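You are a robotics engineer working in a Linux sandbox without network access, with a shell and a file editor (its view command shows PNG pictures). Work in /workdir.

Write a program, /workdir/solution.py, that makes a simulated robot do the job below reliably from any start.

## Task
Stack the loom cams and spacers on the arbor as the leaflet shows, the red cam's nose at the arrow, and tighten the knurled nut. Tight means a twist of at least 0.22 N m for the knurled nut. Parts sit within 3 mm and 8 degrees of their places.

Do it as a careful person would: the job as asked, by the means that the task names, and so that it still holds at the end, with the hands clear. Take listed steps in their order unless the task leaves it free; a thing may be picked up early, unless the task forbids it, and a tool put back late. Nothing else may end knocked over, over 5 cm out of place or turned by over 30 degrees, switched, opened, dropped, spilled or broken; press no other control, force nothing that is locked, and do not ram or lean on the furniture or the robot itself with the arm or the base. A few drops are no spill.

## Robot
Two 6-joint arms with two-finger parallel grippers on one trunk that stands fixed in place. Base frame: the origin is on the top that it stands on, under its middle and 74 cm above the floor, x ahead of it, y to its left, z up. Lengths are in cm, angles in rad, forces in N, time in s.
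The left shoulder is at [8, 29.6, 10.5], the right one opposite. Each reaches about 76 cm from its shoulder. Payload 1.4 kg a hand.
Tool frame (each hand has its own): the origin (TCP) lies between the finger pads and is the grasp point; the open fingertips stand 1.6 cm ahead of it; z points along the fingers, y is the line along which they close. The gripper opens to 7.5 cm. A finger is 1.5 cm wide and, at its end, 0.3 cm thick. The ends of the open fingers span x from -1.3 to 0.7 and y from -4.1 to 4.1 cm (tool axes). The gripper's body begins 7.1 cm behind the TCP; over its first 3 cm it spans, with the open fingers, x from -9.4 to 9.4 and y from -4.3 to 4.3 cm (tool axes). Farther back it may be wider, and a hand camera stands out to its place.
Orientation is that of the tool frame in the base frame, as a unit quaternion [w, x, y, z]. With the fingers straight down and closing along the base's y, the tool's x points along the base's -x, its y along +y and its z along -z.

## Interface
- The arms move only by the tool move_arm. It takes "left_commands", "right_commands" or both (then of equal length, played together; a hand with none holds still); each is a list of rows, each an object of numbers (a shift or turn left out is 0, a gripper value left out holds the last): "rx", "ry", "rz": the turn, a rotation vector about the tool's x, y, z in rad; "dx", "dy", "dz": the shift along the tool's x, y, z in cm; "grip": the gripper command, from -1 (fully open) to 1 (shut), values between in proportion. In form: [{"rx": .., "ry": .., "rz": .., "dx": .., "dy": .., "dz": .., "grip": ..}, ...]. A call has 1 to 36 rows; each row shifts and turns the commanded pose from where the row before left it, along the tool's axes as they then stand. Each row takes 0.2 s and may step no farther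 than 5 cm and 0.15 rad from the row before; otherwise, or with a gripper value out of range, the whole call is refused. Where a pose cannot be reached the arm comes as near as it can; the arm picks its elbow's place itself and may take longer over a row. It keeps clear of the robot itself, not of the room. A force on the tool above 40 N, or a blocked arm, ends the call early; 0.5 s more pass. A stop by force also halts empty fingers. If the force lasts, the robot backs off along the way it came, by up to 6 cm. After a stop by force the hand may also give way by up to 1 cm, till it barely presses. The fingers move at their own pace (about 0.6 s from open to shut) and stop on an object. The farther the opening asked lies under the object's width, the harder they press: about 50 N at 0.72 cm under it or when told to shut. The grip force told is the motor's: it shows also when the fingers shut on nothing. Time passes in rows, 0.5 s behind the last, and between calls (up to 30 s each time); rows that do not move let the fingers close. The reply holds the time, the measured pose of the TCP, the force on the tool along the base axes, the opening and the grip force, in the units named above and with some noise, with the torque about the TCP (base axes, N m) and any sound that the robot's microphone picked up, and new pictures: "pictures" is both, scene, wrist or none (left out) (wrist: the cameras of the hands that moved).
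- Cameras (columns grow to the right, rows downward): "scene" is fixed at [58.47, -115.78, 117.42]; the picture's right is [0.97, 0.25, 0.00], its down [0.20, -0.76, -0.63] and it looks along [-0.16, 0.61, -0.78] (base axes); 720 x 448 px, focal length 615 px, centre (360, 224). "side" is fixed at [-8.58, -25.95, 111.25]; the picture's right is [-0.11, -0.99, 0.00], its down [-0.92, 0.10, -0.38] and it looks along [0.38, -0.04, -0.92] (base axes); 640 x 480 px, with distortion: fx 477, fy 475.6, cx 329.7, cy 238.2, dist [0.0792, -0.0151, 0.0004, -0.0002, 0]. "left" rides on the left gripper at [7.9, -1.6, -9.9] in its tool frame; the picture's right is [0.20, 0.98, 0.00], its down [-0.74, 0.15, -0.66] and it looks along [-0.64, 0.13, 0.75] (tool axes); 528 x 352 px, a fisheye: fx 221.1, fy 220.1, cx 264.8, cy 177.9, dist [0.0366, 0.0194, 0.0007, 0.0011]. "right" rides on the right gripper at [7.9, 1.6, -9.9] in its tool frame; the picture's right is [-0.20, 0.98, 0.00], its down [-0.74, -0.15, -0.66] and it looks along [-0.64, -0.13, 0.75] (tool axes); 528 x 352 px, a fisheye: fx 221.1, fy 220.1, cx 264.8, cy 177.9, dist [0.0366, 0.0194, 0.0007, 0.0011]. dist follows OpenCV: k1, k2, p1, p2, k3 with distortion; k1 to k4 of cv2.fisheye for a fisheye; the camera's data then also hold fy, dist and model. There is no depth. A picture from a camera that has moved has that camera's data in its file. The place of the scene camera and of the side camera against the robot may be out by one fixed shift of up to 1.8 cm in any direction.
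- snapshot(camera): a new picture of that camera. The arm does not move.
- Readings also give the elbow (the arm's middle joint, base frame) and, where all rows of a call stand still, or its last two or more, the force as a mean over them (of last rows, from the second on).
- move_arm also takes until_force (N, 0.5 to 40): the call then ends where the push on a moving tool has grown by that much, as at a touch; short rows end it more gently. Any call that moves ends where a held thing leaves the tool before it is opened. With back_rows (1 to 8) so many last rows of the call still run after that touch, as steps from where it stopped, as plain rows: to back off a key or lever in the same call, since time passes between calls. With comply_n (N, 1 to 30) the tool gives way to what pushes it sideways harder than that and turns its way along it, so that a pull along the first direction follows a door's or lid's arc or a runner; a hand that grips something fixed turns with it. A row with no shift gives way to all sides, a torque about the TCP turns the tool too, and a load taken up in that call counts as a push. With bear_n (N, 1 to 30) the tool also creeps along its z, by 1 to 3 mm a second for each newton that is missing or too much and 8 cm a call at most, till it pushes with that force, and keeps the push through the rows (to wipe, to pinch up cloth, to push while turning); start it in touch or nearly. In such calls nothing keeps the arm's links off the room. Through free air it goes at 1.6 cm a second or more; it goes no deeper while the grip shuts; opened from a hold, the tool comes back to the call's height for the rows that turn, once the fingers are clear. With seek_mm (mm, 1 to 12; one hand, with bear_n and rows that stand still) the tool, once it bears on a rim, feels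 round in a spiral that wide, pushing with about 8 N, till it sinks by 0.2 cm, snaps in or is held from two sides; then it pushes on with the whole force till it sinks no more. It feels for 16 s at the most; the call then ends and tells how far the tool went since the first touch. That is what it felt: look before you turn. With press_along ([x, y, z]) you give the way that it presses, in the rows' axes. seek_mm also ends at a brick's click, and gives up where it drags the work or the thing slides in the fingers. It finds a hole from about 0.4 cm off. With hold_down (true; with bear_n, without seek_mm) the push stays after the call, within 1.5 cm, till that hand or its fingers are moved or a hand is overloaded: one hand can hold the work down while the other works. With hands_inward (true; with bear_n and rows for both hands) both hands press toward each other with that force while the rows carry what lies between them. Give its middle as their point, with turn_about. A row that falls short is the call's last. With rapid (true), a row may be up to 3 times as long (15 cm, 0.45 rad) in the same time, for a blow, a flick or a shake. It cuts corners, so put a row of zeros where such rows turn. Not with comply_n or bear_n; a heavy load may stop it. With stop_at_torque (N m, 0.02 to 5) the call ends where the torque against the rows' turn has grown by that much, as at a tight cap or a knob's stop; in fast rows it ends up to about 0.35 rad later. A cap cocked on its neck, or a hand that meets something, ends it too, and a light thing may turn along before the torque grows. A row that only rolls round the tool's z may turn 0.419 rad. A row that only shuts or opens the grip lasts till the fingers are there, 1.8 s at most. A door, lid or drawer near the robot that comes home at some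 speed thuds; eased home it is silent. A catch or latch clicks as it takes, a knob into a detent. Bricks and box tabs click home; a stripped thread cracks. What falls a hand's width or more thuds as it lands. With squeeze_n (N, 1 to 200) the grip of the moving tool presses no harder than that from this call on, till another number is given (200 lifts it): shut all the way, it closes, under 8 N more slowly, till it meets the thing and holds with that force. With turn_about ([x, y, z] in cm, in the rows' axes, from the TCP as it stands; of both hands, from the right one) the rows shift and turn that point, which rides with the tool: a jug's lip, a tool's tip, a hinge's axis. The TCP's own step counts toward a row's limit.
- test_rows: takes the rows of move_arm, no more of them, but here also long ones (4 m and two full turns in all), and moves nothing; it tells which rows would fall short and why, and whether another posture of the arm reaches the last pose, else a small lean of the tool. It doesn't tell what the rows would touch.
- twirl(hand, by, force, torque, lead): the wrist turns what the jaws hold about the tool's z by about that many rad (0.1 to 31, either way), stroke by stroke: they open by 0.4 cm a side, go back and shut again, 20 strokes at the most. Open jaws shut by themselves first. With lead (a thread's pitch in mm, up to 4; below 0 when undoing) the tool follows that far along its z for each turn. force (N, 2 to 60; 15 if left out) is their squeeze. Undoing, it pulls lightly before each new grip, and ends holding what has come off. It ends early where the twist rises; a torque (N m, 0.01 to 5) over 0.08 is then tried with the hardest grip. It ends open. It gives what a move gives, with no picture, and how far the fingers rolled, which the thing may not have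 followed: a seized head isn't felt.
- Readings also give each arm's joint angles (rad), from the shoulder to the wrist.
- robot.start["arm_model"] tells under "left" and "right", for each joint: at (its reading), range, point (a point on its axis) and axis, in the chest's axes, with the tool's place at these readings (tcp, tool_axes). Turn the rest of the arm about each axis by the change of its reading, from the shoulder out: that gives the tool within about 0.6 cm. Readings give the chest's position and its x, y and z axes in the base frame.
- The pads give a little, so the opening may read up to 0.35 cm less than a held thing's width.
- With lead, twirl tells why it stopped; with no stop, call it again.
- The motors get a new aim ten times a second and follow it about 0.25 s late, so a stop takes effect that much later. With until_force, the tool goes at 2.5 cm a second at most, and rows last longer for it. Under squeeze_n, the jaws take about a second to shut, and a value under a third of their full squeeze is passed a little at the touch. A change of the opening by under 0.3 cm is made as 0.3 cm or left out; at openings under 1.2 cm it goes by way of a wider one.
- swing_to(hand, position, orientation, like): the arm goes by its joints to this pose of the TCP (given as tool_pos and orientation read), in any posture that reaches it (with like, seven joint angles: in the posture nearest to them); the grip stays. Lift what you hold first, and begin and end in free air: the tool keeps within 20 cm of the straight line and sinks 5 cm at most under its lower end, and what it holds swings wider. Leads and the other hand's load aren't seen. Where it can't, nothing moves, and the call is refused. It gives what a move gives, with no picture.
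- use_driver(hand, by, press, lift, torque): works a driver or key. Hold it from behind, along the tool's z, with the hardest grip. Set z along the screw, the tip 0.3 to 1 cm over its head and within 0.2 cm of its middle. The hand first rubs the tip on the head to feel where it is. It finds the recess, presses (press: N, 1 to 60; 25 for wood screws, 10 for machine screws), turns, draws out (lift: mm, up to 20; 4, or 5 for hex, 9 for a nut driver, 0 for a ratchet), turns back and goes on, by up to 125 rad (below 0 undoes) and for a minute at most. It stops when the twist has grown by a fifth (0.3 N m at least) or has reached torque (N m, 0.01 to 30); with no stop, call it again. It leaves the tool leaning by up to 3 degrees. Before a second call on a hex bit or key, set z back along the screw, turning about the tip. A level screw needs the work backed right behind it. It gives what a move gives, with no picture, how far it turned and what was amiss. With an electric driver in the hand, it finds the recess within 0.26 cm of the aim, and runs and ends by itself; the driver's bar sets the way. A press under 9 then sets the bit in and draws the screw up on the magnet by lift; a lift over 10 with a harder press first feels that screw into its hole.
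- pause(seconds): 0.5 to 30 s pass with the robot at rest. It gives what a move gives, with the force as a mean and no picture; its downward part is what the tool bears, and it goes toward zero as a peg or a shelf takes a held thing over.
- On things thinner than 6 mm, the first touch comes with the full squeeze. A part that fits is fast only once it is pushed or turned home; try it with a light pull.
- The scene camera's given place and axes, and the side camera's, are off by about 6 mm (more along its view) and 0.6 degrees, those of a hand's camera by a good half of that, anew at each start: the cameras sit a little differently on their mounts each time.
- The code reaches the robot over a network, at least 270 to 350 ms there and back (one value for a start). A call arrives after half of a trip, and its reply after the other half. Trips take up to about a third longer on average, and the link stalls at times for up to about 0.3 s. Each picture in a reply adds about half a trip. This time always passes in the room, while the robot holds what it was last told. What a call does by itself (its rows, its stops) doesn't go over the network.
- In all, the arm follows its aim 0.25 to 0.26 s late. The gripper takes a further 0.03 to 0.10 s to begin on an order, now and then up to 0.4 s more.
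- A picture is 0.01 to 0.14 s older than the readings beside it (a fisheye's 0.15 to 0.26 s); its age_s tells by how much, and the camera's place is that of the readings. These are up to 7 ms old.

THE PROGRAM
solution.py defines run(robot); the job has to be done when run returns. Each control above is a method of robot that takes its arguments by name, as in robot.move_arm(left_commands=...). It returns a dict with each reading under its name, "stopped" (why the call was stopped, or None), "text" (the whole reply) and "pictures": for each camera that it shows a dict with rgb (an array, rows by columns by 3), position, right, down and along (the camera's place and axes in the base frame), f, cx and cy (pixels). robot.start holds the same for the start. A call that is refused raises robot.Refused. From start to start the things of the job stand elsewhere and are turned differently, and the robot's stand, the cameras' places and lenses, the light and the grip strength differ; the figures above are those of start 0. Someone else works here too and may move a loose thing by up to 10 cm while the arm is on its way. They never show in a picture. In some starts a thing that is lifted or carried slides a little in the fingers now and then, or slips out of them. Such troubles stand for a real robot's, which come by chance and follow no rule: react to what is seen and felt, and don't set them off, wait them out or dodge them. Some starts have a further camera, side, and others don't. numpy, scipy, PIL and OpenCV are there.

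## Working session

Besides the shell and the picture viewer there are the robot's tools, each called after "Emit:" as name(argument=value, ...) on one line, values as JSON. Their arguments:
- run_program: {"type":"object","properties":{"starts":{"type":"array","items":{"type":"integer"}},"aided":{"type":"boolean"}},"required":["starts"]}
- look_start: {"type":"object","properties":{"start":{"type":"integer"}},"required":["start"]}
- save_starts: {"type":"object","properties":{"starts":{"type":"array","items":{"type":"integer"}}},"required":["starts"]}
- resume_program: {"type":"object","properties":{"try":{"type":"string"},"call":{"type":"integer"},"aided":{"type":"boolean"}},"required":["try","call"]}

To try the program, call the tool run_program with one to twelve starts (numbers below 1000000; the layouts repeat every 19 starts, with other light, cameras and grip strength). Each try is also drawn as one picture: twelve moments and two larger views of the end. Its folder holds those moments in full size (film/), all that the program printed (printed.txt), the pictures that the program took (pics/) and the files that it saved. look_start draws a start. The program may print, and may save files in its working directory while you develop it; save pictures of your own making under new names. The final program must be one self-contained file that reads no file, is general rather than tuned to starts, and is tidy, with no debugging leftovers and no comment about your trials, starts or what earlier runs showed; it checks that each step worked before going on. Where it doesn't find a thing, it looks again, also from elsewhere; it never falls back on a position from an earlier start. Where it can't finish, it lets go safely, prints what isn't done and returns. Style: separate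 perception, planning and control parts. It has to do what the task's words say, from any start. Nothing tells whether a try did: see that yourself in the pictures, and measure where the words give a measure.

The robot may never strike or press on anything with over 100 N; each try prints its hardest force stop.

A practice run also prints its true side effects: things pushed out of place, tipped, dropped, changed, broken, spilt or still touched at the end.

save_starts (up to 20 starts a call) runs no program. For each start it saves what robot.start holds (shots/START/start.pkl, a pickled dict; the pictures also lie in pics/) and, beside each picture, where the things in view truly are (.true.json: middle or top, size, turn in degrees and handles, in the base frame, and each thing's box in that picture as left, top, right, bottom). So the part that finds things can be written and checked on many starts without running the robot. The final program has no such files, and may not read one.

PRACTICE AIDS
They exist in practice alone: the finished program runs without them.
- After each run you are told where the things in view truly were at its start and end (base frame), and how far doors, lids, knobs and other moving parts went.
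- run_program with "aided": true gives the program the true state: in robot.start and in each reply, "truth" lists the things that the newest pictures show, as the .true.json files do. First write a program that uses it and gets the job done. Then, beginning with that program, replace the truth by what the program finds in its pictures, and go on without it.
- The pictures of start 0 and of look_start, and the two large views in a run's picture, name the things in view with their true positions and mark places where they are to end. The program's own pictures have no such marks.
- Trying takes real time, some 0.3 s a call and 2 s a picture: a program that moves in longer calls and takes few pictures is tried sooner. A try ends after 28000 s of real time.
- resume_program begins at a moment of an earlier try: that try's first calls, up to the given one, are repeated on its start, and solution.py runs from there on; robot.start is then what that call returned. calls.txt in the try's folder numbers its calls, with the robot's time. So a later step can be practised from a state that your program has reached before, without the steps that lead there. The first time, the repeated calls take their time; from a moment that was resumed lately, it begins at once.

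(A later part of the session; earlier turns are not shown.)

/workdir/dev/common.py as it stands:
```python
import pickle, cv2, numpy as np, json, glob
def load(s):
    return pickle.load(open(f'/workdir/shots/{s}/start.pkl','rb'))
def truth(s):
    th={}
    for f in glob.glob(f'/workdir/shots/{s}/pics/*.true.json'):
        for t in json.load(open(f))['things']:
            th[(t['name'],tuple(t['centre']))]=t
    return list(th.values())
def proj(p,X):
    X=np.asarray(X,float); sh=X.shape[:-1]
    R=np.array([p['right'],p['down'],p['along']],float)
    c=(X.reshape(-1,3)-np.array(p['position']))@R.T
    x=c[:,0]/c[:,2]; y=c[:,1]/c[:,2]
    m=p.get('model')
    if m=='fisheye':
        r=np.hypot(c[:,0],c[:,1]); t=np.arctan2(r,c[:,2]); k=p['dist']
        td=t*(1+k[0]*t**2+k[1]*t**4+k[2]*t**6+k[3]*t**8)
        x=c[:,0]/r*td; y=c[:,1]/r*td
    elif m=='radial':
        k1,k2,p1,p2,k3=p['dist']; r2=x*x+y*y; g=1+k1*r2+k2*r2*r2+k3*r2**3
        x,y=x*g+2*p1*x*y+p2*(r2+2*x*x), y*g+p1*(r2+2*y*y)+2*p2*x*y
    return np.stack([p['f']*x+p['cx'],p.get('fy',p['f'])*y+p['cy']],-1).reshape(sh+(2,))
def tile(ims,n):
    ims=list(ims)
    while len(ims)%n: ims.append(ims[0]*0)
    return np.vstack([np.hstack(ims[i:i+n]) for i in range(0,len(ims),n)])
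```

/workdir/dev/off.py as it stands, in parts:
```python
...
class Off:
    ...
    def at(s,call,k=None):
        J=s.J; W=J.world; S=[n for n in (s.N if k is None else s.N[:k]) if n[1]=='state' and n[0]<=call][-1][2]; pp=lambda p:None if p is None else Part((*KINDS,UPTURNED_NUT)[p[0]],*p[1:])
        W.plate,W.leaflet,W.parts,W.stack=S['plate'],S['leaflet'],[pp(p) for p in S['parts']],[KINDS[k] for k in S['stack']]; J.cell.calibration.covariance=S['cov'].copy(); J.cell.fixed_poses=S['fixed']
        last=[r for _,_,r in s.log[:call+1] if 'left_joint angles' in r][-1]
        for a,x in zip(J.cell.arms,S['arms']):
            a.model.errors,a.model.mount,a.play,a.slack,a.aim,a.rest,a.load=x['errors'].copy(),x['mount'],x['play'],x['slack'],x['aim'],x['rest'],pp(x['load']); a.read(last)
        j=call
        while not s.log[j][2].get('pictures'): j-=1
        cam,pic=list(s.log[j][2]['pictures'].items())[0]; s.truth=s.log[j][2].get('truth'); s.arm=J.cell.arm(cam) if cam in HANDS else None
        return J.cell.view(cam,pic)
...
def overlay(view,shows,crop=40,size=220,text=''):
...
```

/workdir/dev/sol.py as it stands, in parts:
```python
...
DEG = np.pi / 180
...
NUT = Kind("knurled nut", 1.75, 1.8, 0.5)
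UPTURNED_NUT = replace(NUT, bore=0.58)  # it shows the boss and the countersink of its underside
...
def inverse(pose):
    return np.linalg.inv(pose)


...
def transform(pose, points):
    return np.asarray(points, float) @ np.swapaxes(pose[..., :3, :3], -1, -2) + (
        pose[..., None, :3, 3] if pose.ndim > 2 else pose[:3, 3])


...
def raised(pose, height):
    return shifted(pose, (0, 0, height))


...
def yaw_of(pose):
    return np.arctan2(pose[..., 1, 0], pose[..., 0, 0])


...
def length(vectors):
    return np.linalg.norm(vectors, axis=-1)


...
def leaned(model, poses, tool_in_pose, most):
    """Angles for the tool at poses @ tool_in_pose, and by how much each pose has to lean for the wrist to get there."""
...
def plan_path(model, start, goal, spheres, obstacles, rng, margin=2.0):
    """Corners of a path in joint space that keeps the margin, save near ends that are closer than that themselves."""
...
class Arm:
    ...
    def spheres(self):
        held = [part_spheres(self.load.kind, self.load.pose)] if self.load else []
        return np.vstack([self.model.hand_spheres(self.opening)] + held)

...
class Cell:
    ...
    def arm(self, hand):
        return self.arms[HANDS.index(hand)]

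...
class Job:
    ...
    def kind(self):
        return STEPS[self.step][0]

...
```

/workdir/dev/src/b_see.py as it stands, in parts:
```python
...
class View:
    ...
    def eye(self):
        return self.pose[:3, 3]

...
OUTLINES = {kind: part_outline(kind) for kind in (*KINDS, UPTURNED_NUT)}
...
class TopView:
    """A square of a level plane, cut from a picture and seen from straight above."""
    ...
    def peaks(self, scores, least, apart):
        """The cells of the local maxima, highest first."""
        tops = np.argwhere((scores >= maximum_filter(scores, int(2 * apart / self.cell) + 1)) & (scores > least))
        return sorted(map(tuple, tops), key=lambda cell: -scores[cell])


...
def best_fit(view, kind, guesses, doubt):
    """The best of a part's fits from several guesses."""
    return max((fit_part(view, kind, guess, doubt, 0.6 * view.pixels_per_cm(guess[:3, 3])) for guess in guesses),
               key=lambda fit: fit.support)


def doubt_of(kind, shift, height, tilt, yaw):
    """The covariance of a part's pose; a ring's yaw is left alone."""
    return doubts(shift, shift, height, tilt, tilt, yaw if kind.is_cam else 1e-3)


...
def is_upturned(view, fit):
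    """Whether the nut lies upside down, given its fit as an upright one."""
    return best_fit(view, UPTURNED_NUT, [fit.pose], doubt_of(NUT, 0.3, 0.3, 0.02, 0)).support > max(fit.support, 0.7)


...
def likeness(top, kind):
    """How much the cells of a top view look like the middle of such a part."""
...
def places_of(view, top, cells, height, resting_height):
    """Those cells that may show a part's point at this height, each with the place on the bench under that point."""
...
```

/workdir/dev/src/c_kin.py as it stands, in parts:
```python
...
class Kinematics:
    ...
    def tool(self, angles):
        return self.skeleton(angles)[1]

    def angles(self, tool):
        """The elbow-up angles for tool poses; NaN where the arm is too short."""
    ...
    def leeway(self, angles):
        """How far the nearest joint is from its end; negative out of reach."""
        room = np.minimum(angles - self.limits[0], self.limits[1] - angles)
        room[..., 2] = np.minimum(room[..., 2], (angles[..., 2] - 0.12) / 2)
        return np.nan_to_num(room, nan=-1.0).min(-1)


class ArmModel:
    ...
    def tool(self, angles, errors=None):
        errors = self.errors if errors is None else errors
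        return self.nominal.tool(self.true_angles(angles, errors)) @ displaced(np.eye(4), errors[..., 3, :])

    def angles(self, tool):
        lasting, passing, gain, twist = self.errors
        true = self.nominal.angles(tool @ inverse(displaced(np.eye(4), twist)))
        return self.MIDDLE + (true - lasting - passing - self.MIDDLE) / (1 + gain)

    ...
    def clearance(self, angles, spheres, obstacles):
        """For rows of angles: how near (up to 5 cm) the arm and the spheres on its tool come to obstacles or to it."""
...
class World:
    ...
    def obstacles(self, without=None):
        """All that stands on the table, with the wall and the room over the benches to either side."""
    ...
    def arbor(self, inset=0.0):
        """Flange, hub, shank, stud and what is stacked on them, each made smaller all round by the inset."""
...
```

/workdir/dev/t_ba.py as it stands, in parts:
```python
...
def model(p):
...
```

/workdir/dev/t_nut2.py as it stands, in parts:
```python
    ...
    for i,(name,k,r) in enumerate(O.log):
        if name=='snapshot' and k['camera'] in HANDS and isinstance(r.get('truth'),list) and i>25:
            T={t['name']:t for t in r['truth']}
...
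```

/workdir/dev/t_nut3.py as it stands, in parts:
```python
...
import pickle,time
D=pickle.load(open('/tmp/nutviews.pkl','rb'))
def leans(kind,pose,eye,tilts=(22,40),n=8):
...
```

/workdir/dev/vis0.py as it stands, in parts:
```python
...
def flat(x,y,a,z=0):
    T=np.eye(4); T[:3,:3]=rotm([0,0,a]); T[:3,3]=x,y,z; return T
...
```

View /workdir/v/a.png

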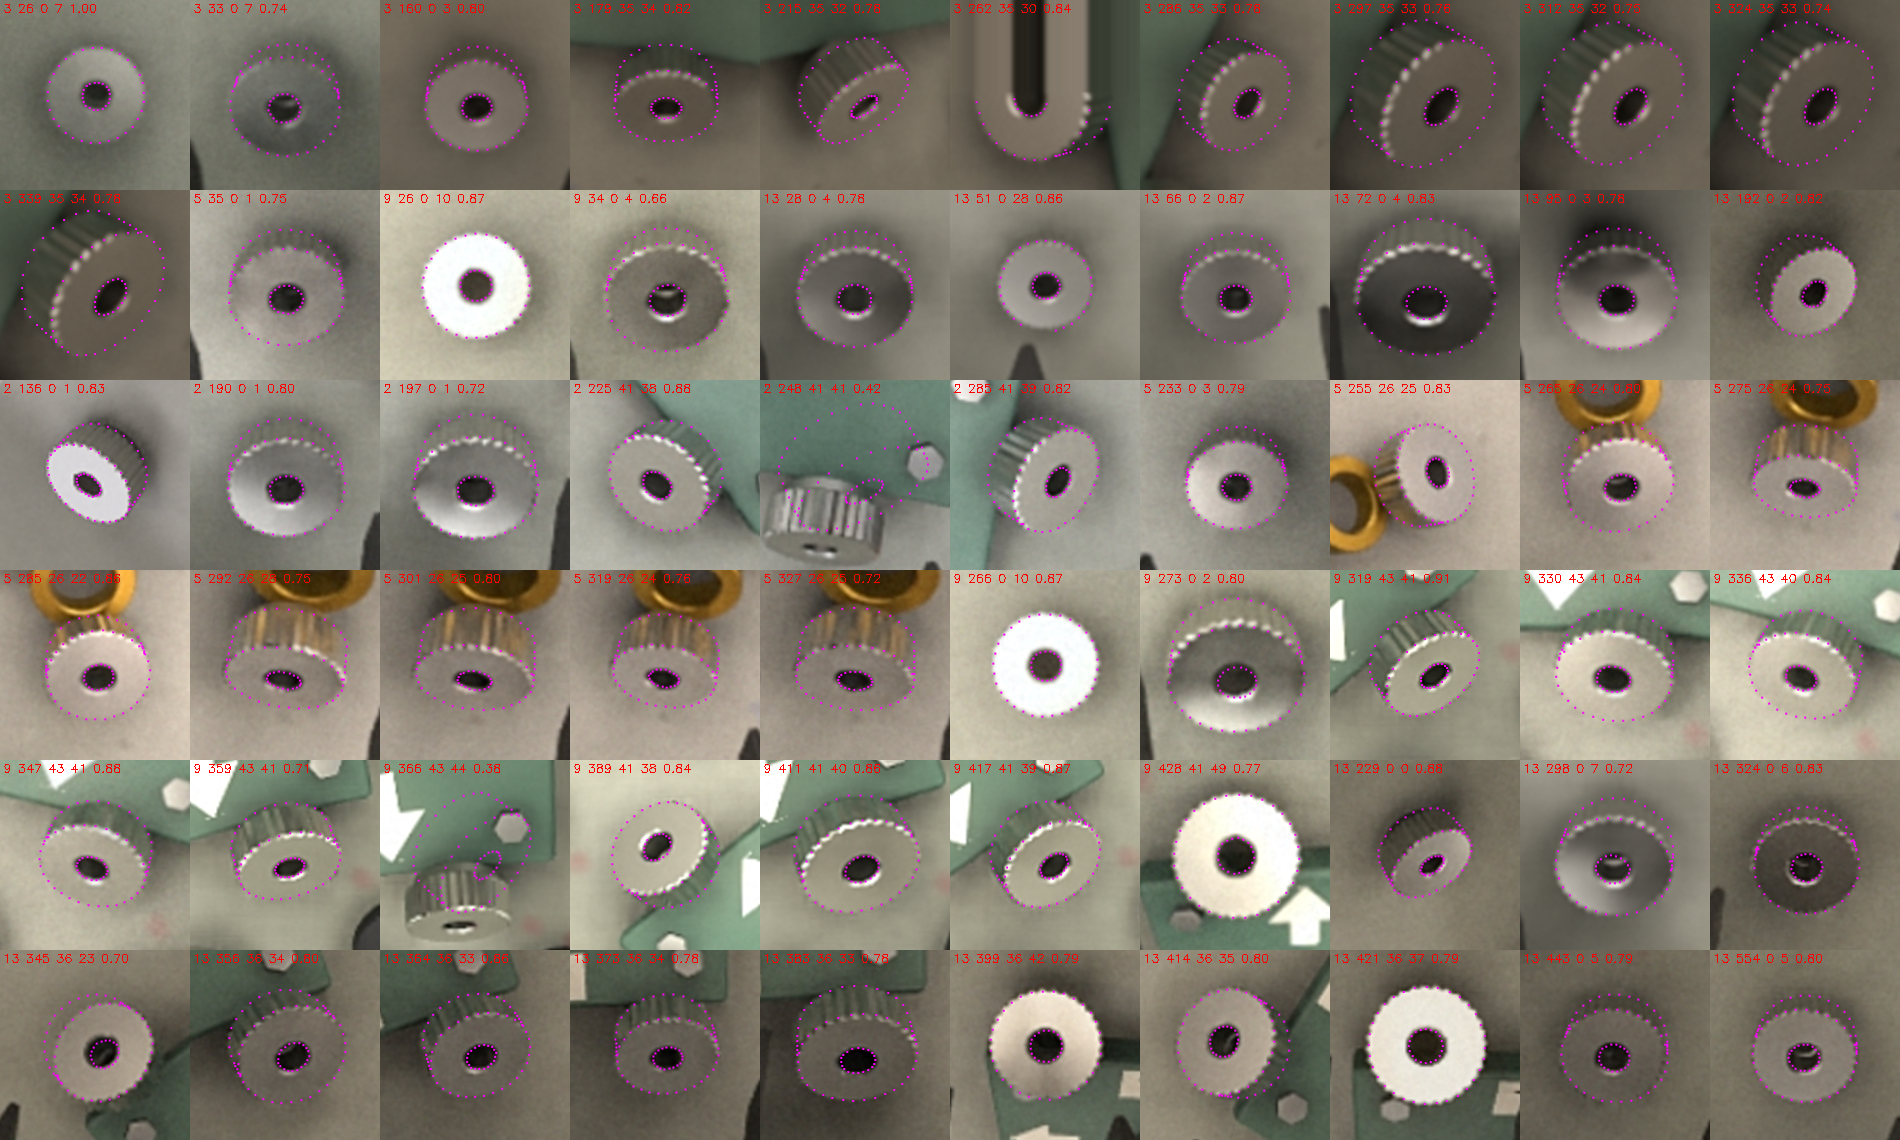

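```bash
cd /workdir && export OMP_NUM_THREADS=1 OPENBLAS_NUM_THREADS=1 && cat dev/ed.py && awk '$1>=414 && $1<=576' runs/044_start13/say.txt | cut -c1-170 | head -60 && cat > dev/t_seq.py <<'EOF'
from off import *
run,a,b=sys.argv[1],int(sys.argv[2]),int(sys.argv[3]); what=sys.argv[4]; step=int(sys.argv[5]) if len(sys.argv)>5 else 1
O=Off(run); ims=[]; last=None
for i,(name,k,r) in enumerate(O.log):
    if a<=i<=b and name=='snapshot':
        T=[t for t in (r.get('truth') or []) if t['name'].startswith(what)]
        pic=list(r['pictures'].values())[0]; im=cv2.resize(np.ascontiguousarray(pic['rgb'][:,:,::-1]),(384,256),interpolation=cv2.INTER_AREA)
        cv2.putText(im,f"{i} {k['camera']} "+(f"{T[0]['centre']} {T[0].get('tilt',0)}" if T else ''),(3,14),0,.45,(0,0,255)); ims.append(im)
cv2.imwrite('/workdir/v/a.png',tile(ims[::step][:25],5)); print(len(ims))
EOF
python dev/t_seq.py 044_start13 424 500 knurled
```

```text
def sub(f,old,new,n=1):
    f='/workdir/dev/src/'+f; s=open(f).read(); assert s.count(old)>=1,(f,old); open(f,'w').write(s.replace(old,new) if n==0 else s.replace(old,new,n))
def cut(f,a,b,new):
    f='/workdir/dev/src/'+f; s=open(f).read(); i=s.index(a); j=s.index(b,i) if b else len(s); open(f,'w').write(s[:i]+new+s[j:])
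416 t1031 plan knurled nut [24.61 22.33  0.49] 32.86 False left 24.00 [23.92 35.  ]
419 t1042 sight knurled nut 0.63 1.00 [-0.01  0.02  0.21  0.96  0.68  0.1 ] 0.70
421 t1045 sight knurled nut 0.65 1.00 [ 0.03 -0.04  0.04 -0.95 -0.55 -0.16] 0.74
421 t1045 miss 2.40 [ 0.08 -0.09  0.04]
423 t1047 sight knurled nut 0.62 1.00 [ 0.06 -0.04 -0.02 -1.42 -2.01  0.32] 0.72
423 t1047 miss 0 [ 0.   -0.02 -0.14]
424 t1050 grip 3.41 59.70
426 t1052 load 0.53 True [-0.04  0.06  0.04 -0.17 -0.36 -0.  ] [  6.18  -6.44   4.94  13.75 -40.32 136.65]
429 t1064 load 0.53 True [-0.02  0.06 -0.12  0.12 -0.04  0.  ] [ -2.08 -15.67   4.61   0.41   0.83 -86.79]
440 t1085 plan knurled nut [24.03 35.09 -0.1 ] 0.04 False left 0.00 None
443 t1094 sight knurled nut 0.79 1.00 [-0.15  0.01  0.31  0.22  0.16  0.  ] 0.21
445 t1096 sight knurled nut 0.83 1.00 [-0.01  0.02 -0.07 -0.07 -0.25 -0.  ] 0.14
445 t1096 miss 2.40 [ 0.01  0.1  -0.1 ]
447 t1099 sight knurled nut 0.71 1.00 [ 0.    0.01 -0.02 -0.44 -0.46  0.  ] 0.12
447 t1099 miss 0 [-0.04 -0.07 -0.01]
448 t1102 grip 3.43 60.30
450 t1104 load 0.74 True [ 0.1   0.02 -0.22  0.07  1.21 -0.  ] [ -2.29 -15.95   4.22  -1.85   0.84 136.44]
453 t1112 leaflet [55.53  2.45] -131.43 1.92
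543 t1505 load 0.76 True [-0.19 -0.04 -0.42  0.36  1.05 -0.  ] [ -8.36 -24.77   4.37   0.65   0.17 120.83]
554 t1527 sight knurled nut 0.87 1.00 [-0.07  0.2  -0.04 -0.2  -0.53 -0.  ] 0.16
556 t1530 sight knurled nut 0.83 1.00 [-0.09  0.06  0.09 -0.31 -0.57  0.  ] 0.24
556 t1530 miss 2.40 [-0.1  -0.05  0.01]
558 t1532 sight knurled nut 0.71 1.00 [ 0.12 -0.2  -0.26  0.22  0.06 -0.  ] -0.01
558 t1532 miss 0 [ 0.11 -0.22 -0.28]
560 t1534 sight knurled nut 0.77 1.00 [ 0.1  -0.04  0.03  0.24  0.46 -0.  ] 0.02
560 t1534 miss 0 [ 0.1  -0.06  0.15]
561 t1536 grip 3.41 59.50
563 t1539 load 0.76 False [ 0.02 -0.02 -0.02  0.16  0.46  0.  ] [ -8.2  -24.25   4.26  -0.62   0.02 137.08]
566 t1552 load 0.86 True [-0.05  0.07  0.05 -0.63  0.16 -0.  ] [  8.54  -0.34   5.83   1.42  -0.36 147.56]
573 t1564 LEANED knurled nut [ 8.97 -0.01] 0.55
25
```

View /workdir/v/a.png

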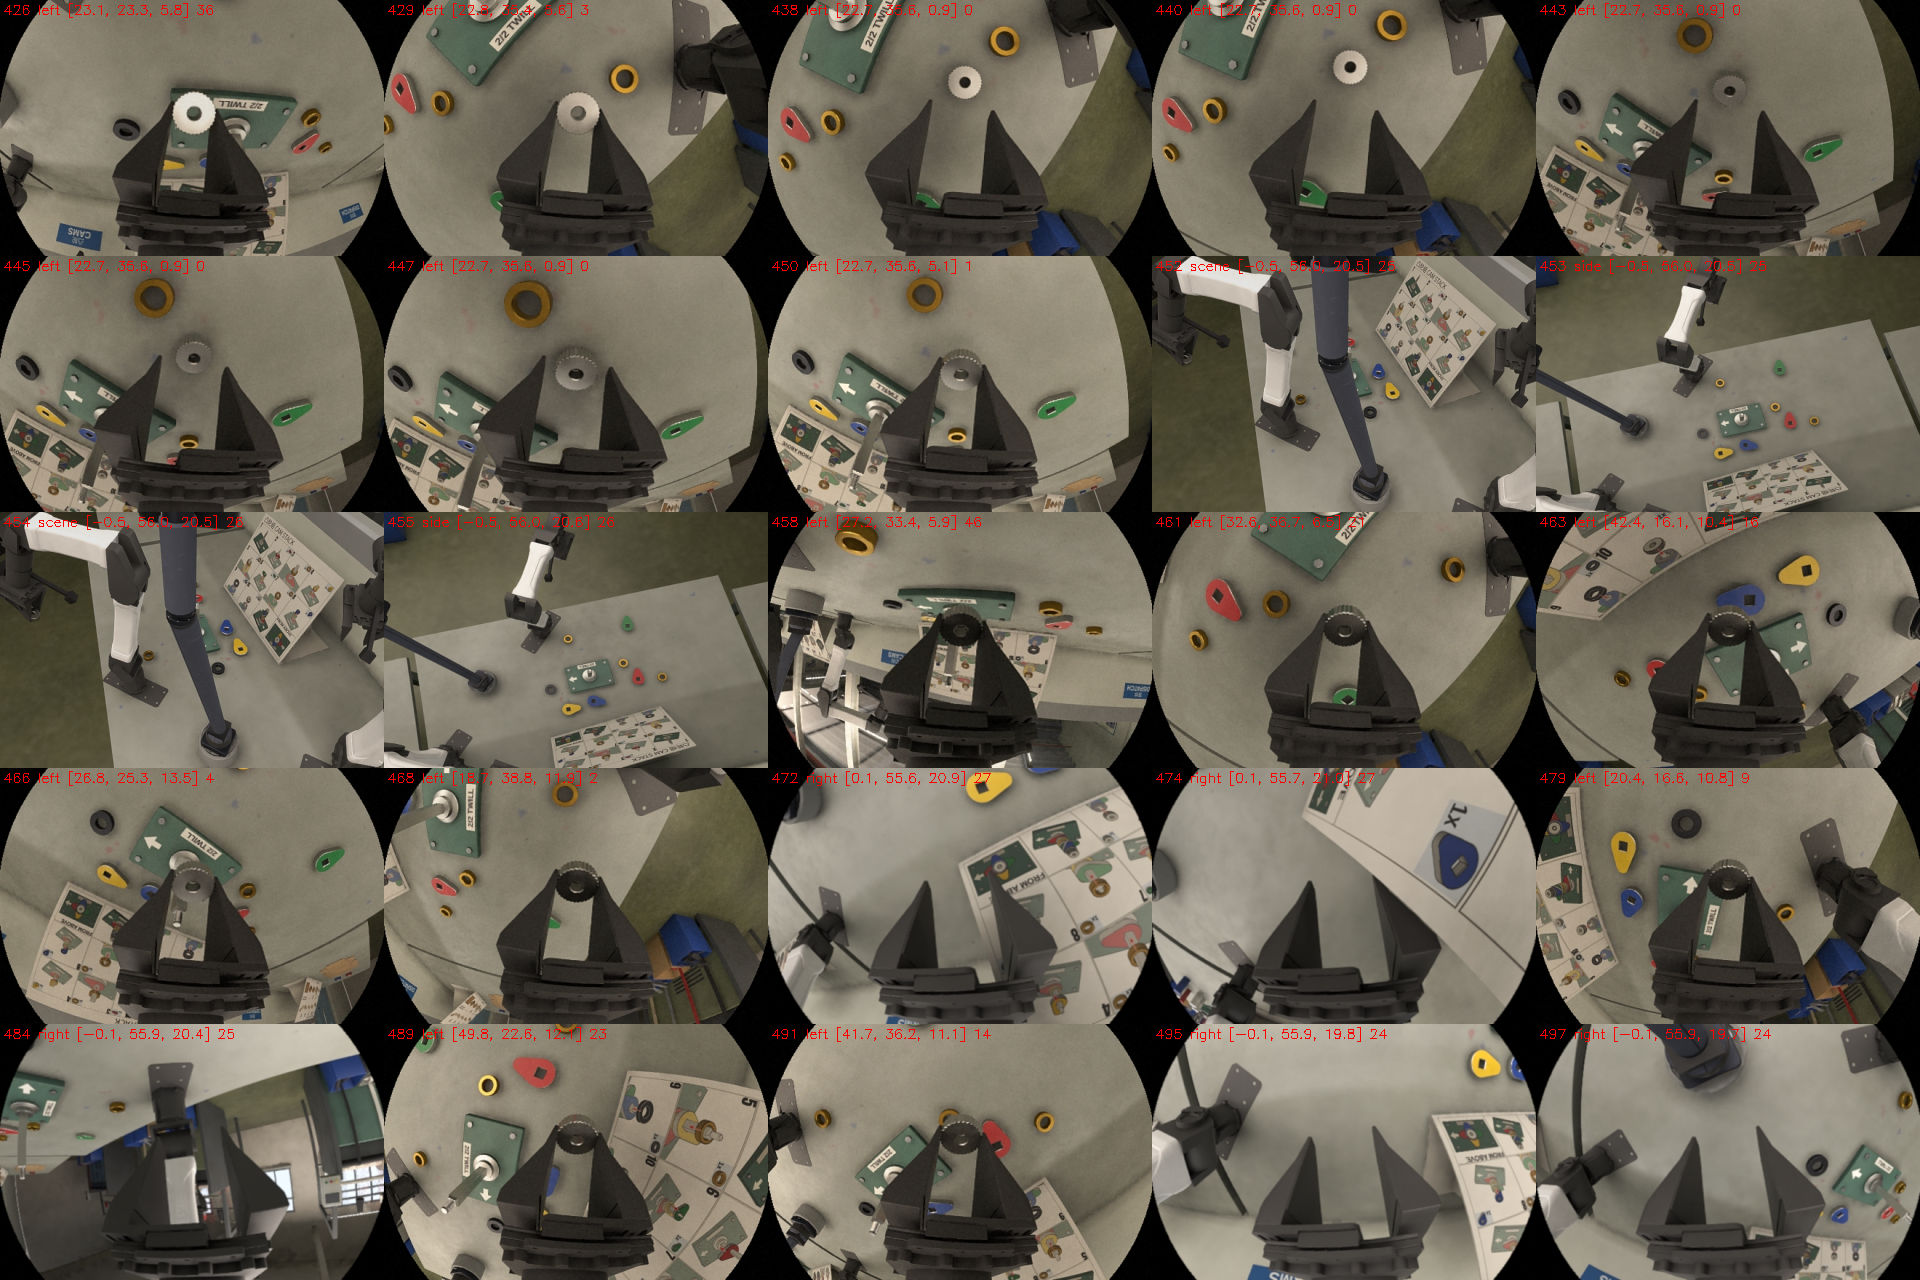

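```bash
cd /workdir && export OMP_NUM_THREADS=1 OPENBLAS_NUM_THREADS=1 && grep -l "upside down" runs/*/printed.txt; grep -c " True " runs/*/say.txt 2>/dev/null | head -0; grep -H "plan knurled" runs/*/say.txt | grep " True " | cut -c1-140; ls dev/*.py | tr '\n' ' '; ls runs | cut -d_ -f1 | sort | uniq -c | tr '\n' ' '
```

```text
runs/029_start9/printed.txt
runs/035_start14/printed.txt
runs/044_start13/printed.txt
runs/026_start3/say.txt:491 t1040 plan knurled nut [19.24  5.89 -0.45] 0.01 True right -42.00 7.03 [21.31  7.26]
runs/026_start3/say.txt:501 t1083 plan knurled nut [21.67  7.12  0.24] 0.26 True right -42.00 7.04 [18.72  4.54]
runs/029_start13/say.txt:617 t1651 plan knurled nut [ 20.74 -17.42  -0.44] 0.17 True right -42.00 [ 23.87 -12.35]
runs/029_start14/say.txt:612 t1471 plan knurled nut [ 45.2  -23.14   0.22] 0.21 True right -42.00 [ 39.82 -16.88]
runs/029_start9/say.txt:715 t1966 plan knurled nut [ 33.71 -17.44   1.62] 0.11 True right -42.00 [ 35.35 -17.35]
runs/035_start14/say.txt:601 t1488 plan knurled nut [ 36.13 -16.52  -0.18] 0.09 True right -42.00 [ 36.02 -18.91]
runs/035_start9/say.txt:852 t2493 plan knurled nut [ 28.89 -15.05  -0.25] 0.15 True right -42.00 [ 24.24 -17.49]
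runs/040_start95051/say.txt:393 t847 plan knurled nut [23.02 -0.15 -0.19] 0.02 True right -42.00 [21.34  3.83]
runs/043_start3/say.txt:122 t328 plan knurled nut [32.99 37.28 -0.5 ] 0.01 True left -42.00 [34.01 44.7 ]
dev/build.py dev/cal1.py dev/cal2.py dev/cal3.py dev/cal4.py dev/common.py dev/e1.py dev/e10.py dev/e11.py dev/e12.py dev/e2.py dev/e3.py dev/e4.py dev/e5.py dev/e6.py dev/e7.py dev/e8.py dev/e9.py dev/ed.py dev/endpics.py dev/endyaw.py dev/final.py dev/fing.py dev/fing2.py dev/fing3.py dev/hm.py dev/lint.py dev/obst.py dev/off.py dev/rec.py dev/sc.py dev/show.py dev/sol.py dev/solution_036.py dev/solution_041.py dev/sv.py dev/t_13.py dev/t_2093.py dev/t_33.py dev/t_33b.py dev/t_33c.py dev/t_76003.py dev/t_76003b.py dev/t_76003c.py dev/t_abs.py dev/t_arb.py dev/t_arb2.py dev/t_ba.py dev/t_berth.py dev/t_body.py dev/t_body2.py dev/t_body3.py dev/t_body4.py dev/t_body5.py dev/t_body6.py dev/t_body7.py dev/t_bore.py dev/t_cal.py dev/t_cal2.py dev/t_det.py dev/t_edge.py dev/t_edge2.py dev/t_edge3.py dev/t_edge4.py dev/t_false.py dev/t_false2.py dev/t_flip.py dev/t_foot.py dev/t_grasp.py dev/t_kal.py dev/t_kin.py dev/t_leaf.py dev/t_leaf2.py dev/t_leaf3.py dev/t_leaf4.py dev/t_lf.py dev/t_lf2.py dev/t_lf3.py dev/t_lf4.py dev/t_lf5.py dev/t_lf6.py dev/t_lost.py dev/t_n120.py dev/t_noside.py dev/t_nut.py dev/t_nut1.py dev/t_nut2.py dev/t_nut3.py dev/t_nutdown.py dev/t_odd0.py dev/t_odd1.py dev/t_odd2.py dev/t_odd3.py dev/t_odd4.py dev/t_oor.py dev/t_oor2.py dev/t_oor3.py dev/t_oor4.py dev/t_plate.py dev/t_play.py dev/t_reach.py dev/t_rest.py dev/t_rest2.py dev/t_rest3.py dev/t_ring.py dev/t_ring2.py dev/t_ring3.py dev/t_ring4.py dev/t_ring5.py dev/t_search.py dev/t_seq.py dev/t_slide.py dev/t_slip.py dev/t_stand.py dev/t_stand2.py dev/t_strain.py dev/t_tilt.py dev/t_way.py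 dev/t_way2.py dev/t_way3.py dev/t_wind.py dev/vis0.py dev/vw.py dev/x1.py dev/x2.py dev/x3.py dev/x4.py dev/xlib.py       1 002       1 003       1 004       1 005       1 006       1 007      10 008       1 009       1 010       4 011       1 012       4 013       1 014       1 015       1 016       1 017       1 018       1 019       4 020       1 021       8 022       1 023       4 024      12 025       4 026      12 028       4 029      12 030      12 031      12 032       3 033       8 034       4 035      12 036      12 037       1 038       1 039      12 040      10 041       4 043       4 044 
```

```bash
cd /workdir && export OMP_NUM_THREADS=1 OPENBLAS_NUM_THREADS=1 && cat > dev/t_up.py <<'EOF'
from off import *
import pickle
def test(v,W,c,tag,ims):
    top=TopView(v,c,6,1.2,0.2); sc=likeness(top,NUT)
    pl=[(cell,p) for cell,p in places_of(v,top,top.peaks(sc,0.15,1.5),1.8,W.resting_height) if length(p[:2,3]-c[:2])<3.5]
    if not pl: return
    place=pl[0][1]; flat=best_fit(v,NUT,[place],doubt_of(NUT,.6,.45,.02,.3)); up=best_fit(v,UPTURNED_NUT,[flat.pose],doubt_of(NUT,.3,.3,.02,0)); ray=v.eye-c
    r=(tag,np.arccos(ray[2]/length(ray))/DEG,length(ray),flat.support,flat.pose[2,3]-place[2,3],up.support,up.pose[2,3]-place[2,3])
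    print('%s slant %.0f d %.0f | flat %.2f z %.2f | up %.2f z %.2f'%r,'UP' if is_upturned(v,flat) else '')
    if is_upturned(v,flat) or tag[0]=='U': ims.append(overlay(v,[(OUTLINES[UPTURNED_NUT],up.pose)],crop=42,size=190,text=f'{tag} {flat.support:.2f} {up.support:.2f}'))
ims=[]
D=pickle.load(open('/tmp/nutviews.pkl','rb'))
for run,i,v,W,t,seen in D:
    if t.get('tilt',0)==0: test(v,W,np.array(t['centre'],float),f'{run[2:3]}_{run[9:]} {i}',ims)
for run,call in (('029_start13',617),('029_start14',612),('029_start9',715),('035_start14',601),('035_start9',852),('040_start95051',393),('043_start3',122)):
    try:
        O=Off(run); l=[l for l in O.lines if l.startswith(f'{call} ') and ' plan ' in l][0]; c=np.array(l.split('[')[1].split(']')[0].split(),float); c[2]=max(c[2],0)+.9
        for i in range(call,call+9):
            if O.log[i][0]=='snapshot':
                v=O.at(i)
                if not O.arm.load: test(v,O.J.world,c,f'U{run[1:3]}_{run[9:]} {i}',ims)
    except Exception as e: print(run,repr(e))
cv2.imwrite('/workdir/v/a.png',tile(ims[:60],10))
EOF
python dev/t_up.py | awk '{ if ($0 ~ /UP$/ || $0 ~ /^U/ || $(NF-2)>0.62) print }'
```

```text
4_2 193 slant 26 d 16 | flat 0.85 z 0.26 | up 0.63 z 0.62 
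4_13 440 slant 10 d 18 | flat 0.62 z -0.18 | up 0.67 z 0.12 
029_start13 IndexError('list index out of range')
029_start14 IndexError('list index out of range')
029_start9 IndexError('list index out of range')
U35_14 601 slant 11 d 17 | flat 0.77 z -0.50 | up 0.90 z -0.31 UP
U35_14 605 slant 60 d 16 | flat 0.81 z -0.58 | up 0.67 z -0.24 
U35_14 609 slant 67 d 15 | flat 0.77 z -0.38 | up 0.87 z -0.15 UP
U35_9 852 slant 9 d 17 | flat 0.73 z -0.39 | up 0.94 z -0.31 UP
U35_9 856 slant 59 d 15 | flat 0.79 z -0.68 | up 0.63 z -0.34 
U35_9 858 slant 65 d 14 | flat 0.71 z -0.42 | up 0.81 z -0.12 UP
U40_95051 393 slant 5 d 17 | flat 0.69 z -0.47 | up 0.98 z -0.23 UP
U40_95051 399 slant 63 d 15 | flat 0.65 z -0.61 | up 0.63 z -0.50 
U43_3 122 slant 6 d 17 | flat 0.69 z -0.39 | up 0.96 z -0.52 UP
U43_3 126 slant 64 d 15 | flat 0.67 z -0.50 | up 0.77 z -0.22 UP
```

View /workdir/v/a.png

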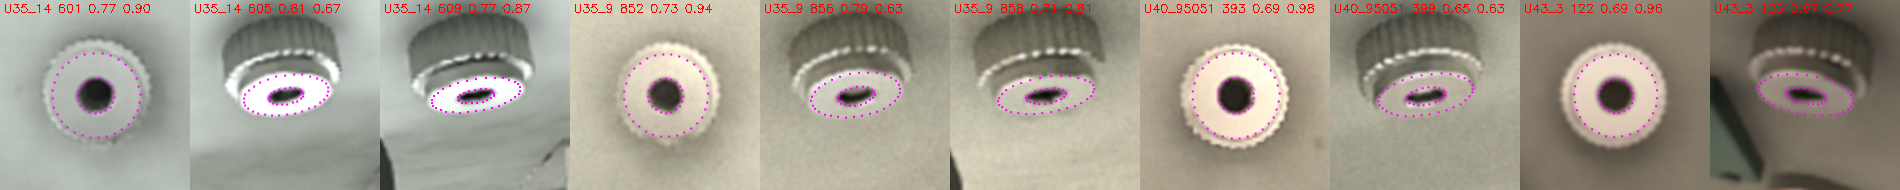

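```bash
cd /workdir && export OMP_NUM_THREADS=1 OPENBLAS_NUM_THREADS=1 && awk '$1>=196 && $1<=228' runs/044_start5/say.txt | cut -c1-190; echo; awk '$1<=96' runs/044_start2/say.txt | cut -c1-170 | tail -22; for r in 044_start5 044_start9 044_start13 044_start2; do grep -h -A6 "plan .*\(cam\|spacer\|collar\).* False$" runs/$r/say.txt | grep -E "plan|shove" | cut -c1-140; done
```

```text
198 t530 plan yellow cam [24.98 -5.36  0.91] 25.59 False
202 t547 sight yellow cam 1.00 0.85 [-0.01  0.02  0.06  0.72 -0.17  0.05] 0.97
205 t551 sight yellow cam 1.00 0.64 [-0.02  0.    0.    0.42 -0.13 -0.4 ] 0.97
205 t551 miss 0.10 [-0.01 -0.03 -0.01]
206 t555 shove [-0.05 -0.49  0.89 -0.91  0.06 -0.39]
207 t559 CALL move_arm stopped in row 15 (right hand): the force on the tool passed its limit at 40 N (the readings are from after the stop); the commanded pose is now the measured one []
214 t575 plan yellow cam [23.89 -7.16 -0.01] 0.12 False
217 t584 sight yellow cam 1.00 0.83 [-0.01  0.   -0.02  0.08 -0.09  0.01] -0.04
220 t588 sight yellow cam 1.00 0.61 [-0.01  0.03 -0.03  0.01 -0.1  -0.16] -0.07
220 t588 miss 0.10 [-0.08  0.07  0.06]
221 t591 shove [-0.08 -0.01  0.06 -0.12  0.19  0.17]
222 t595 shove [ 0.46  0.7   0.3   2.31 -0.93  0.15]

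0 t0 leaflet [52.18  6.66] -87.33 0.87
3 t18 leaflet [52.56  6.35] -87.97 1.76
27 t101 leaflet [52.66  6.49] -86.53 1.91
41 t152 sight thrust collar 0.92 1.00 [-0.19 -0.06 -0.27  0.32  0.4   0.  ] -0.14
43 t155 sight thrust collar 0.94 1.00 [ 0.07  0.02 -0.05  0.35 -0.01  0.  ] -0.19
43 t155 miss 1.60 [ 0.08 -0.03 -0.27]
45 t157 sight thrust collar 0.90 1.00 [ 0.04  0.09 -0.01  0.38 -0.06  0.  ] -0.21
45 t157 miss 0 [-0.06  0.08  0.09]
46 t160 grip 4.07 60.10
48 t162 load 0.83 False [ 0.01 -0.   -0.06  0.12  0.44  0.  ] [20.41 11.83  3.72 -1.06  0.39 89.61]
52 t181 load 0.83 True [ 0.01 -0.01 -0.06  0.22  0.43  0.  ] [ -5.23  -5.47   6.34   0.57   0.33 -32.05]
58 t192 LEANED thrust collar [-5.31 -5.99] 0.56
77 t275 sight red cam 1.00 1.00 [ 0.09  0.06  0.15  0.01 -0.01  0.05] -0.08
79 t277 sight red cam 1.00 1.00 [-0.03 -0.01 -0.01  0.26  0.03  0.02] -0.09
79 t277 miss 1.80 [ 0.07 -0.05 -0.02]
81 t280 sight red cam 1.00 1.00 [-0.03  0.02 -0.08  0.5  -0.02 -0.04] -0.17
81 t280 miss 0 [-0.08  0.   -0.03]
82 t282 grip 4.50 60.10
84 t285 load 0.91 True [-0.02 -0.02  0.06 -0.25 -0.   -0.1 ] [ -10.04   11.84    4.     -0.27   -0.72 -173.2 ]
86 t291 load 0.98 True [-0.02 -0.02  0.06 -0.23  0.14  0.63] [ -9.22  -0.12   6.02   1.42  -1.75 138.79]
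93 t304 LEANED red cam [-9.18 -0.74] 0.77
104 t297 plan spacer [21.23  8.39  1.18] 0.49 False
115 t332 shove [-0.06  0.02  0.09  0.01  0.18 -0.22]
198 t530 plan yellow cam [24.98 -5.36  0.91] 25.59 False
206 t555 shove [-0.05 -0.49  0.89 -0.91  0.06 -0.39]
214 t575 plan yellow cam [23.89 -7.16 -0.01] 0.12 False
221 t591 shove [-0.08 -0.01  0.06 -0.12  0.19  0.17]
222 t595 shove [ 0.46  0.7   0.3   2.31 -0.93  0.15]
182 t457 plan red cam [32.69 15.39  0.78] 22.53 False
190 t475 shove [ 0.06 -0.1   0.61 -0.23 -0.15 -0.16]
191 t479 shove [-0.82 -0.03  0.09  0.06  1.36 -0.64]
147 t379 plan red cam [42.07 26.47  1.36] 0.29 False
156 t402 shove [-0.01 -0.07  0.14 -0.43 -0.04 -0.13]
157 t408 shove [-0.16 -0.09  0.09 -0.49 -0.07 -0.08]
251 t623 plan yellow cam [41.66 21.65  1.08] 21.04 False
263 t648 shove [ 0.25 -0.22  1.28 -0.3  -0.85  0.47]
97 t312 plan red cam [17.03 18.56  0.98] 16.97 False
104 t329 shove [-0.14  0.04  0.47  0.4   0.59 -0.1 ]
105 t333 shove [-0.03 -0.1  -0.01  0.12  0.27 -0.14]
```

```bash
cd /workdir && export OMP_NUM_THREADS=1 OPENBLAS_NUM_THREADS=1 && cat > dev/t_d1.py <<'EOF'
from off import *
O=Off('044_start5')
for i in range(204,213):
    n,k,r=O.log[i]
    if n=='move_arm':
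        h='left' if 'left_commands' in k else 'right'; print(i,h,len(k[h+'_commands']),r[h+'_tool_pos'],r[h+'_force'],r[h+'_gripper_width'])
v=O.at(205); W=O.J.world; a=O.arm; print('tool in plate',transform(inverse(W.plate)@a.tool,(0,0,1.6)))
for p in W.parts: print(p.kind.name,transform(inverse(W.plate),p.pose[:3,3]),yaw_of(inverse(W.plate)@p.pose)/DEG,round(p.certainty,2))
ims=[cv2.resize(np.ascontiguousarray(list(O.log[i][2]['pictures'].values())[0]['rgb'][:,:,::-1]),(660,440)) for i in range(197,215) if O.log[i][0]=='snapshot'][:5]
O=Off('044_start2'); v=O.at(58); W=O.J.world; J=O.J
for i in range(50,66): print(i,O.log[i][0],list(O.log[i][1])[:1],O.log[i][2].get('right_tool_pos'),O.log[i][2].get('left_tool_pos'))
for a in J.cell.arms: print(a.hand,a.parked,a.angles,a.rest,a.model.clearance(a.angles[None],a.spheres(),J.cell.obstacles(a)),a.model.clearance(a.angles[None],a.spheres(),[]),a.opening)
ims.append(cv2.resize(cv2.imread('/workdir/runs/044_start2/film/'+sorted(__import__('os').listdir('/workdir/runs/044_start2/film'))[3]),(660,440)))
cv2.imwrite('/workdir/v/a.png',tile(ims,3))
EOF
python dev/t_d1.py
```

```text
204 right 2 [24.76, -5.75, 4.85] [0.0, 0.6, 0.9] 0.0
206 right 10 [24.74, -6.2, 3.28] [-1.7, 1.5, 10.9] 0.0
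207 right 25 [23.16, -7.38, 2.95] [-0.5, -1.0, 0.2] 1.0
208 right 2 [23.25, -7.29, 2.98] [0.3, 0.5, 0.0] 2.0
209 right 2 [23.2, -7.46, 3.3] [-0.2, -0.7, -2.0] 2.0
210 right 4 [23.26, -7.42, 6.33] [0.8, 0.8, -2.8] 2.0
211 right 20 [20.47, -2.88, 6.96] [0.1, -4.0, -1.1] 2.0
tool in plate [ 9.79 -1.79  2.76]
knurled nut [16.67 17.12  0.13] 89.87535415537387 0.57
blue cam [11.58 10.44 -0.02] -87.11239252027569 0.81
thrust collar [ 26.2  -21.44   1.01] 85.26738734451787 0.28
thrust collar [16.15  1.13 -0.37] 89.79275412025899 0.3
spacer [-4.57 -9.05  0.  ] 89.79998863274395 0.35
spacer [-32.07   5.52  -0.17] 89.93099094606549 0.84
spacer [-29.28  13.24  -0.45] 89.92916636274738 0.73
red cam [-15.26   1.    -0.  ] -28.063388094459985 0.81
green cam [-25.05  -3.4    0.02] -50.09862041681982 0.79
yellow cam [ 9.33 -1.76  0.97] -100.61945810080654 0.35
50 move_arm ['right_commands'] [12.7, 11.39, 12.02] [10.42, 54.65, 21.58]
51 move_arm ['right_commands'] [12.45, 12.58, 8.52] [10.42, 54.65, 21.58]
52 snapshot ['camera'] None None
53 move_arm ['right_commands'] [11.96, 12.75, 4.5] [10.42, 54.66, 21.59]
54 move_arm ['right_commands'] [11.9, 12.78, 3.59] [10.42, 54.66, 21.59]
55 move_arm ['right_commands'] [11.9, 12.78, 3.58] [10.43, 54.66, 21.59]
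56 move_arm ['right_commands'] [11.86, 12.8, 3.63] [10.43, 54.67, 21.59]
57 move_arm ['right_commands'] [11.83, 12.84, 3.64] [10.43, 54.67, 21.59]
58 move_arm ['right_commands'] [11.69, 12.56, 5.82] [10.43, 54.67, 21.59]
59 move_arm ['right_commands'] [11.72, 12.61, 5.86] [10.43, 54.69, 21.6]
60 move_arm ['right_commands'] [11.73, 12.3, 5.88] [10.44, 54.69, 21.6]
61 move_arm ['right_commands'] [11.68, 12.33, 5.88] [10.44, 54.7, 21.61]
62 move_arm ['right_commands'] [11.68, 12.33, 5.89] [10.43, 54.73, 21.63]
63 move_arm ['right_commands'] [11.66, 12.34, 5.93] [10.44, 54.74, 21.63]
64 move_arm ['right_commands'] [11.64, 12.34, 5.96] [10.44, 54.74, 21.63]
65 move_arm ['right_commands'] [11.59, 12.4, 6.06] [10.44, 54.75, 21.63]
left True [ 1.41 -0.24  1.44  1.52  0.02 -0.01] [ 1.4  -0.25  1.43  1.52  0.    0.  ] [4.82] [5.] 7.5
right False [ 1.6   0.35  1.52  1.04  0.19 -2.02] [-0.17 -0.25  1.43  1.52  0.    0.  ] [1.3] [1.45] 5.78
```

View /workdir/v/a.png

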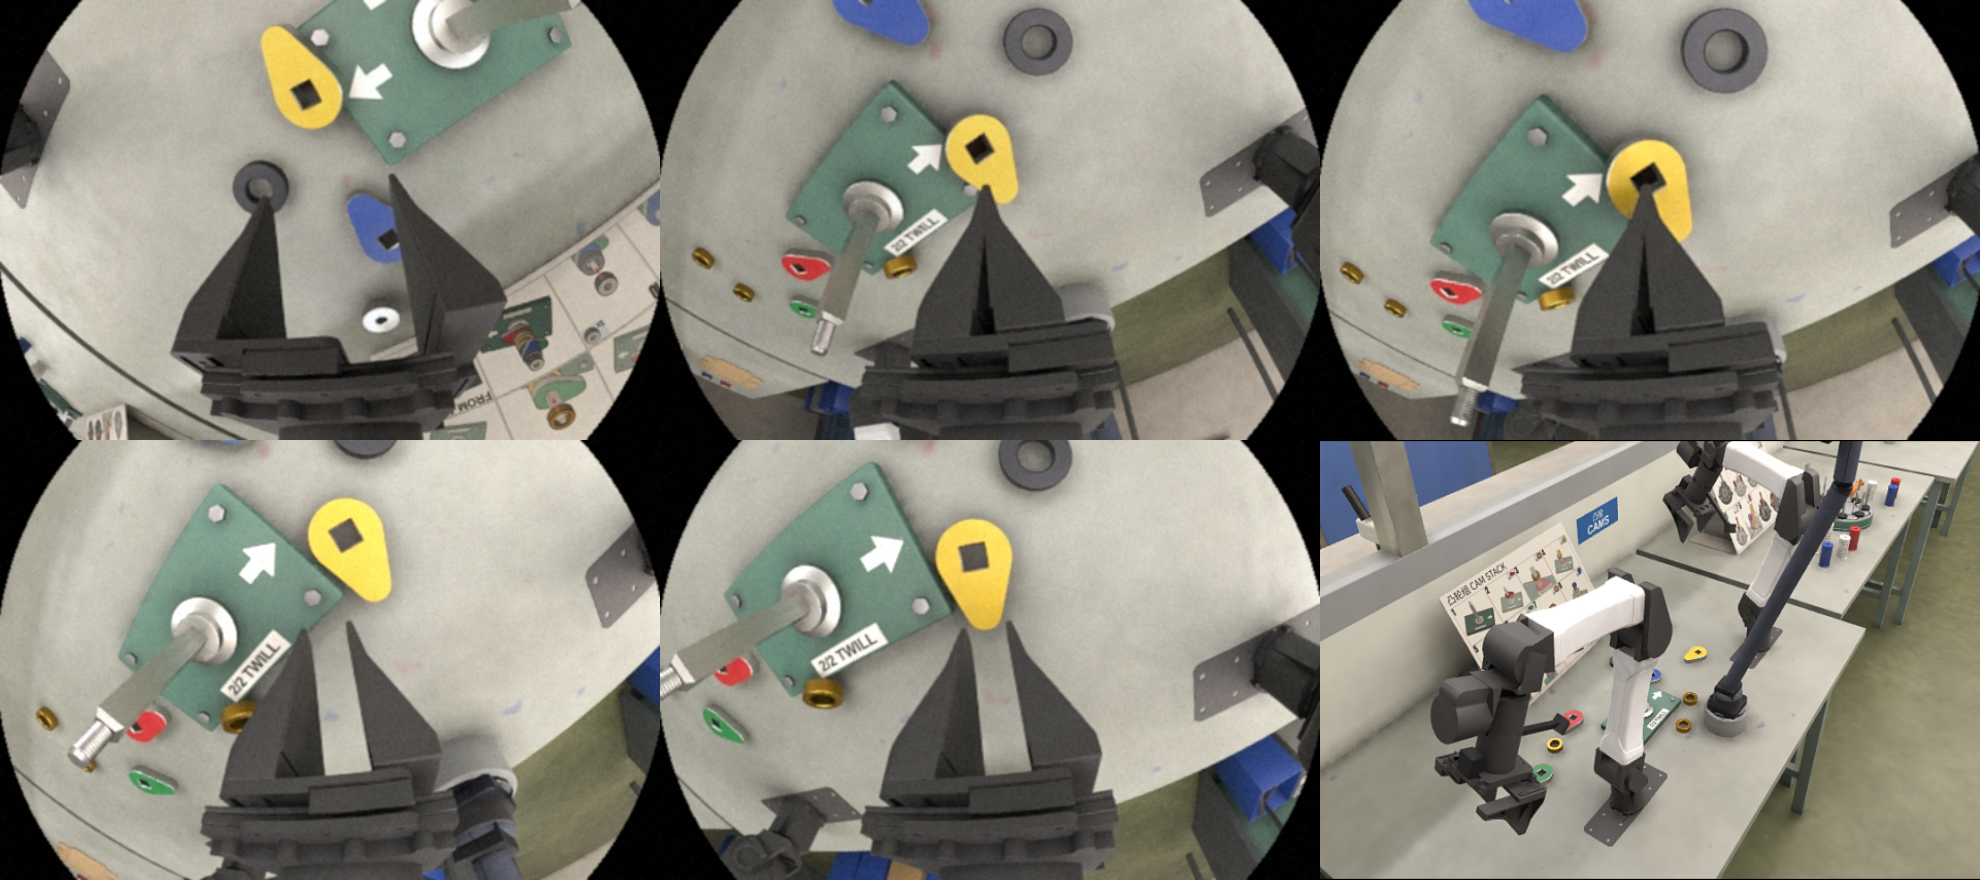

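```bash
cd /workdir && export OMP_NUM_THREADS=1 OPENBLAS_NUM_THREADS=1 && cat > dev/t_d2.py <<'EOF'
from off import *
import time
O=Off('044_start2'); v=O.at(58); W=O.J.world; J=O.J; a=J.cell.arm('right'); obs=J.cell.obstacles(a)
print('plate',W.plate[:2,3],yaw_of(W.plate)/DEG,'trust',W.leaflet_trust)
W.leaflet_trust=1.9; obs=J.cell.obstacles(a)
for k,s in enumerate(obs):
    c=a.model.clearance(a.angles[None],a.spheres(),[s])[0]
    c2=a.model.clearance(a.rest[None],a.spheres(),[s])[0]
    if c<1.449 or c2<2: print(k,s.low,s.high,c,c2)
for seed in range(8):
    t=time.time()
    try: p=plan_path(a.model,a.angles,a.rest,a.spheres(),obs,np.random.default_rng(seed)); print(seed,len(p),round(time.time()-t,1),a.model.tool(p)[:,:3,3].tolist().__repr__()[:0])
    except Trouble as e: print(seed,e,round(time.time()-t,1))
for z in range(0,20,2):
    an=leaned(a.model,raised(a.tool,z),np.eye(4),25*DEG); 
    print(z,an[0],an[1]/DEG,a.model.nominal.leeway(an[0]).round(2),a.model.clearance(an[0][None],a.spheres(),obs),a.model.clearance(an[0][None],a.spheres(),W.MAST),a.model.clearance(an[0][None],a.spheres(),W.arbor()),a.model.clearance(an[0][None],a.spheres(),[]))
EOF
python dev/t_d2.py
```

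```text
plate [18.05  9.11] -89.59193352497182 trust 0.0
22 [ 9.95 12.34  1.4 ] [14.11 16.5   2.4 ] 1.3030444308351623 5.0
0 there is no free way for the right arm 4.2
1 there is no free way for the right arm 4.0
2 there is no free way for the right arm 3.9
3 there is no free way for the right arm 3.9
4 there is no free way for the right arm 3.6
5 there is no free way for the right arm 3.9
6 there is no free way for the right arm 3.9
7 there is no free way for the right arm 3.6
0 [ 1.61  0.32  1.59  0.95  0.2  -2.02] 3.125 0.04 [1.18] [1.43] [1.43] [1.43]
2 [ 1.61  0.3   1.54  1.03  0.2  -2.02] 3.125 0.04 [1.43] [1.43] [1.43] [1.43]
4 [ 1.61  0.28  1.48  1.1   0.2  -2.02] 3.125 0.04 [1.66] [1.66] [1.88] [1.88]
6 [ 1.61  0.27  1.41  1.18  0.2  -2.02] 3.125 0.04 [3.23] [3.23] [3.38] [3.88]
8 [ 1.61  0.26  1.34  1.26  0.2  -2.02] 3.125 0.04 [3.38] [4.05] [3.38] [4.69]
10 [ 1.61  0.26  1.26  1.33  0.2  -2.02] 3.125 0.04 [3.43] [4.63] [3.43] [4.69]
12 [ 1.61  0.27  1.17  1.42  0.2  -2.02] 3.125 0.04 [3.3] [4.69] [3.51] [4.69]
14 [ 1.61  0.28  1.07  1.5   0.2  -2.02] 3.125 0.04 [2.62] [5.] [4.43] [5.]
16 [ 1.61  0.3   0.96  1.59  0.2  -2.02] 3.125 0.04 [1.94] [5.] [5.] [5.]
18 [ 1.61  0.33  0.84  1.68  0.2  -2.02] 3.125 0.04 [1.89] [5.] [5.] [5.]
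```

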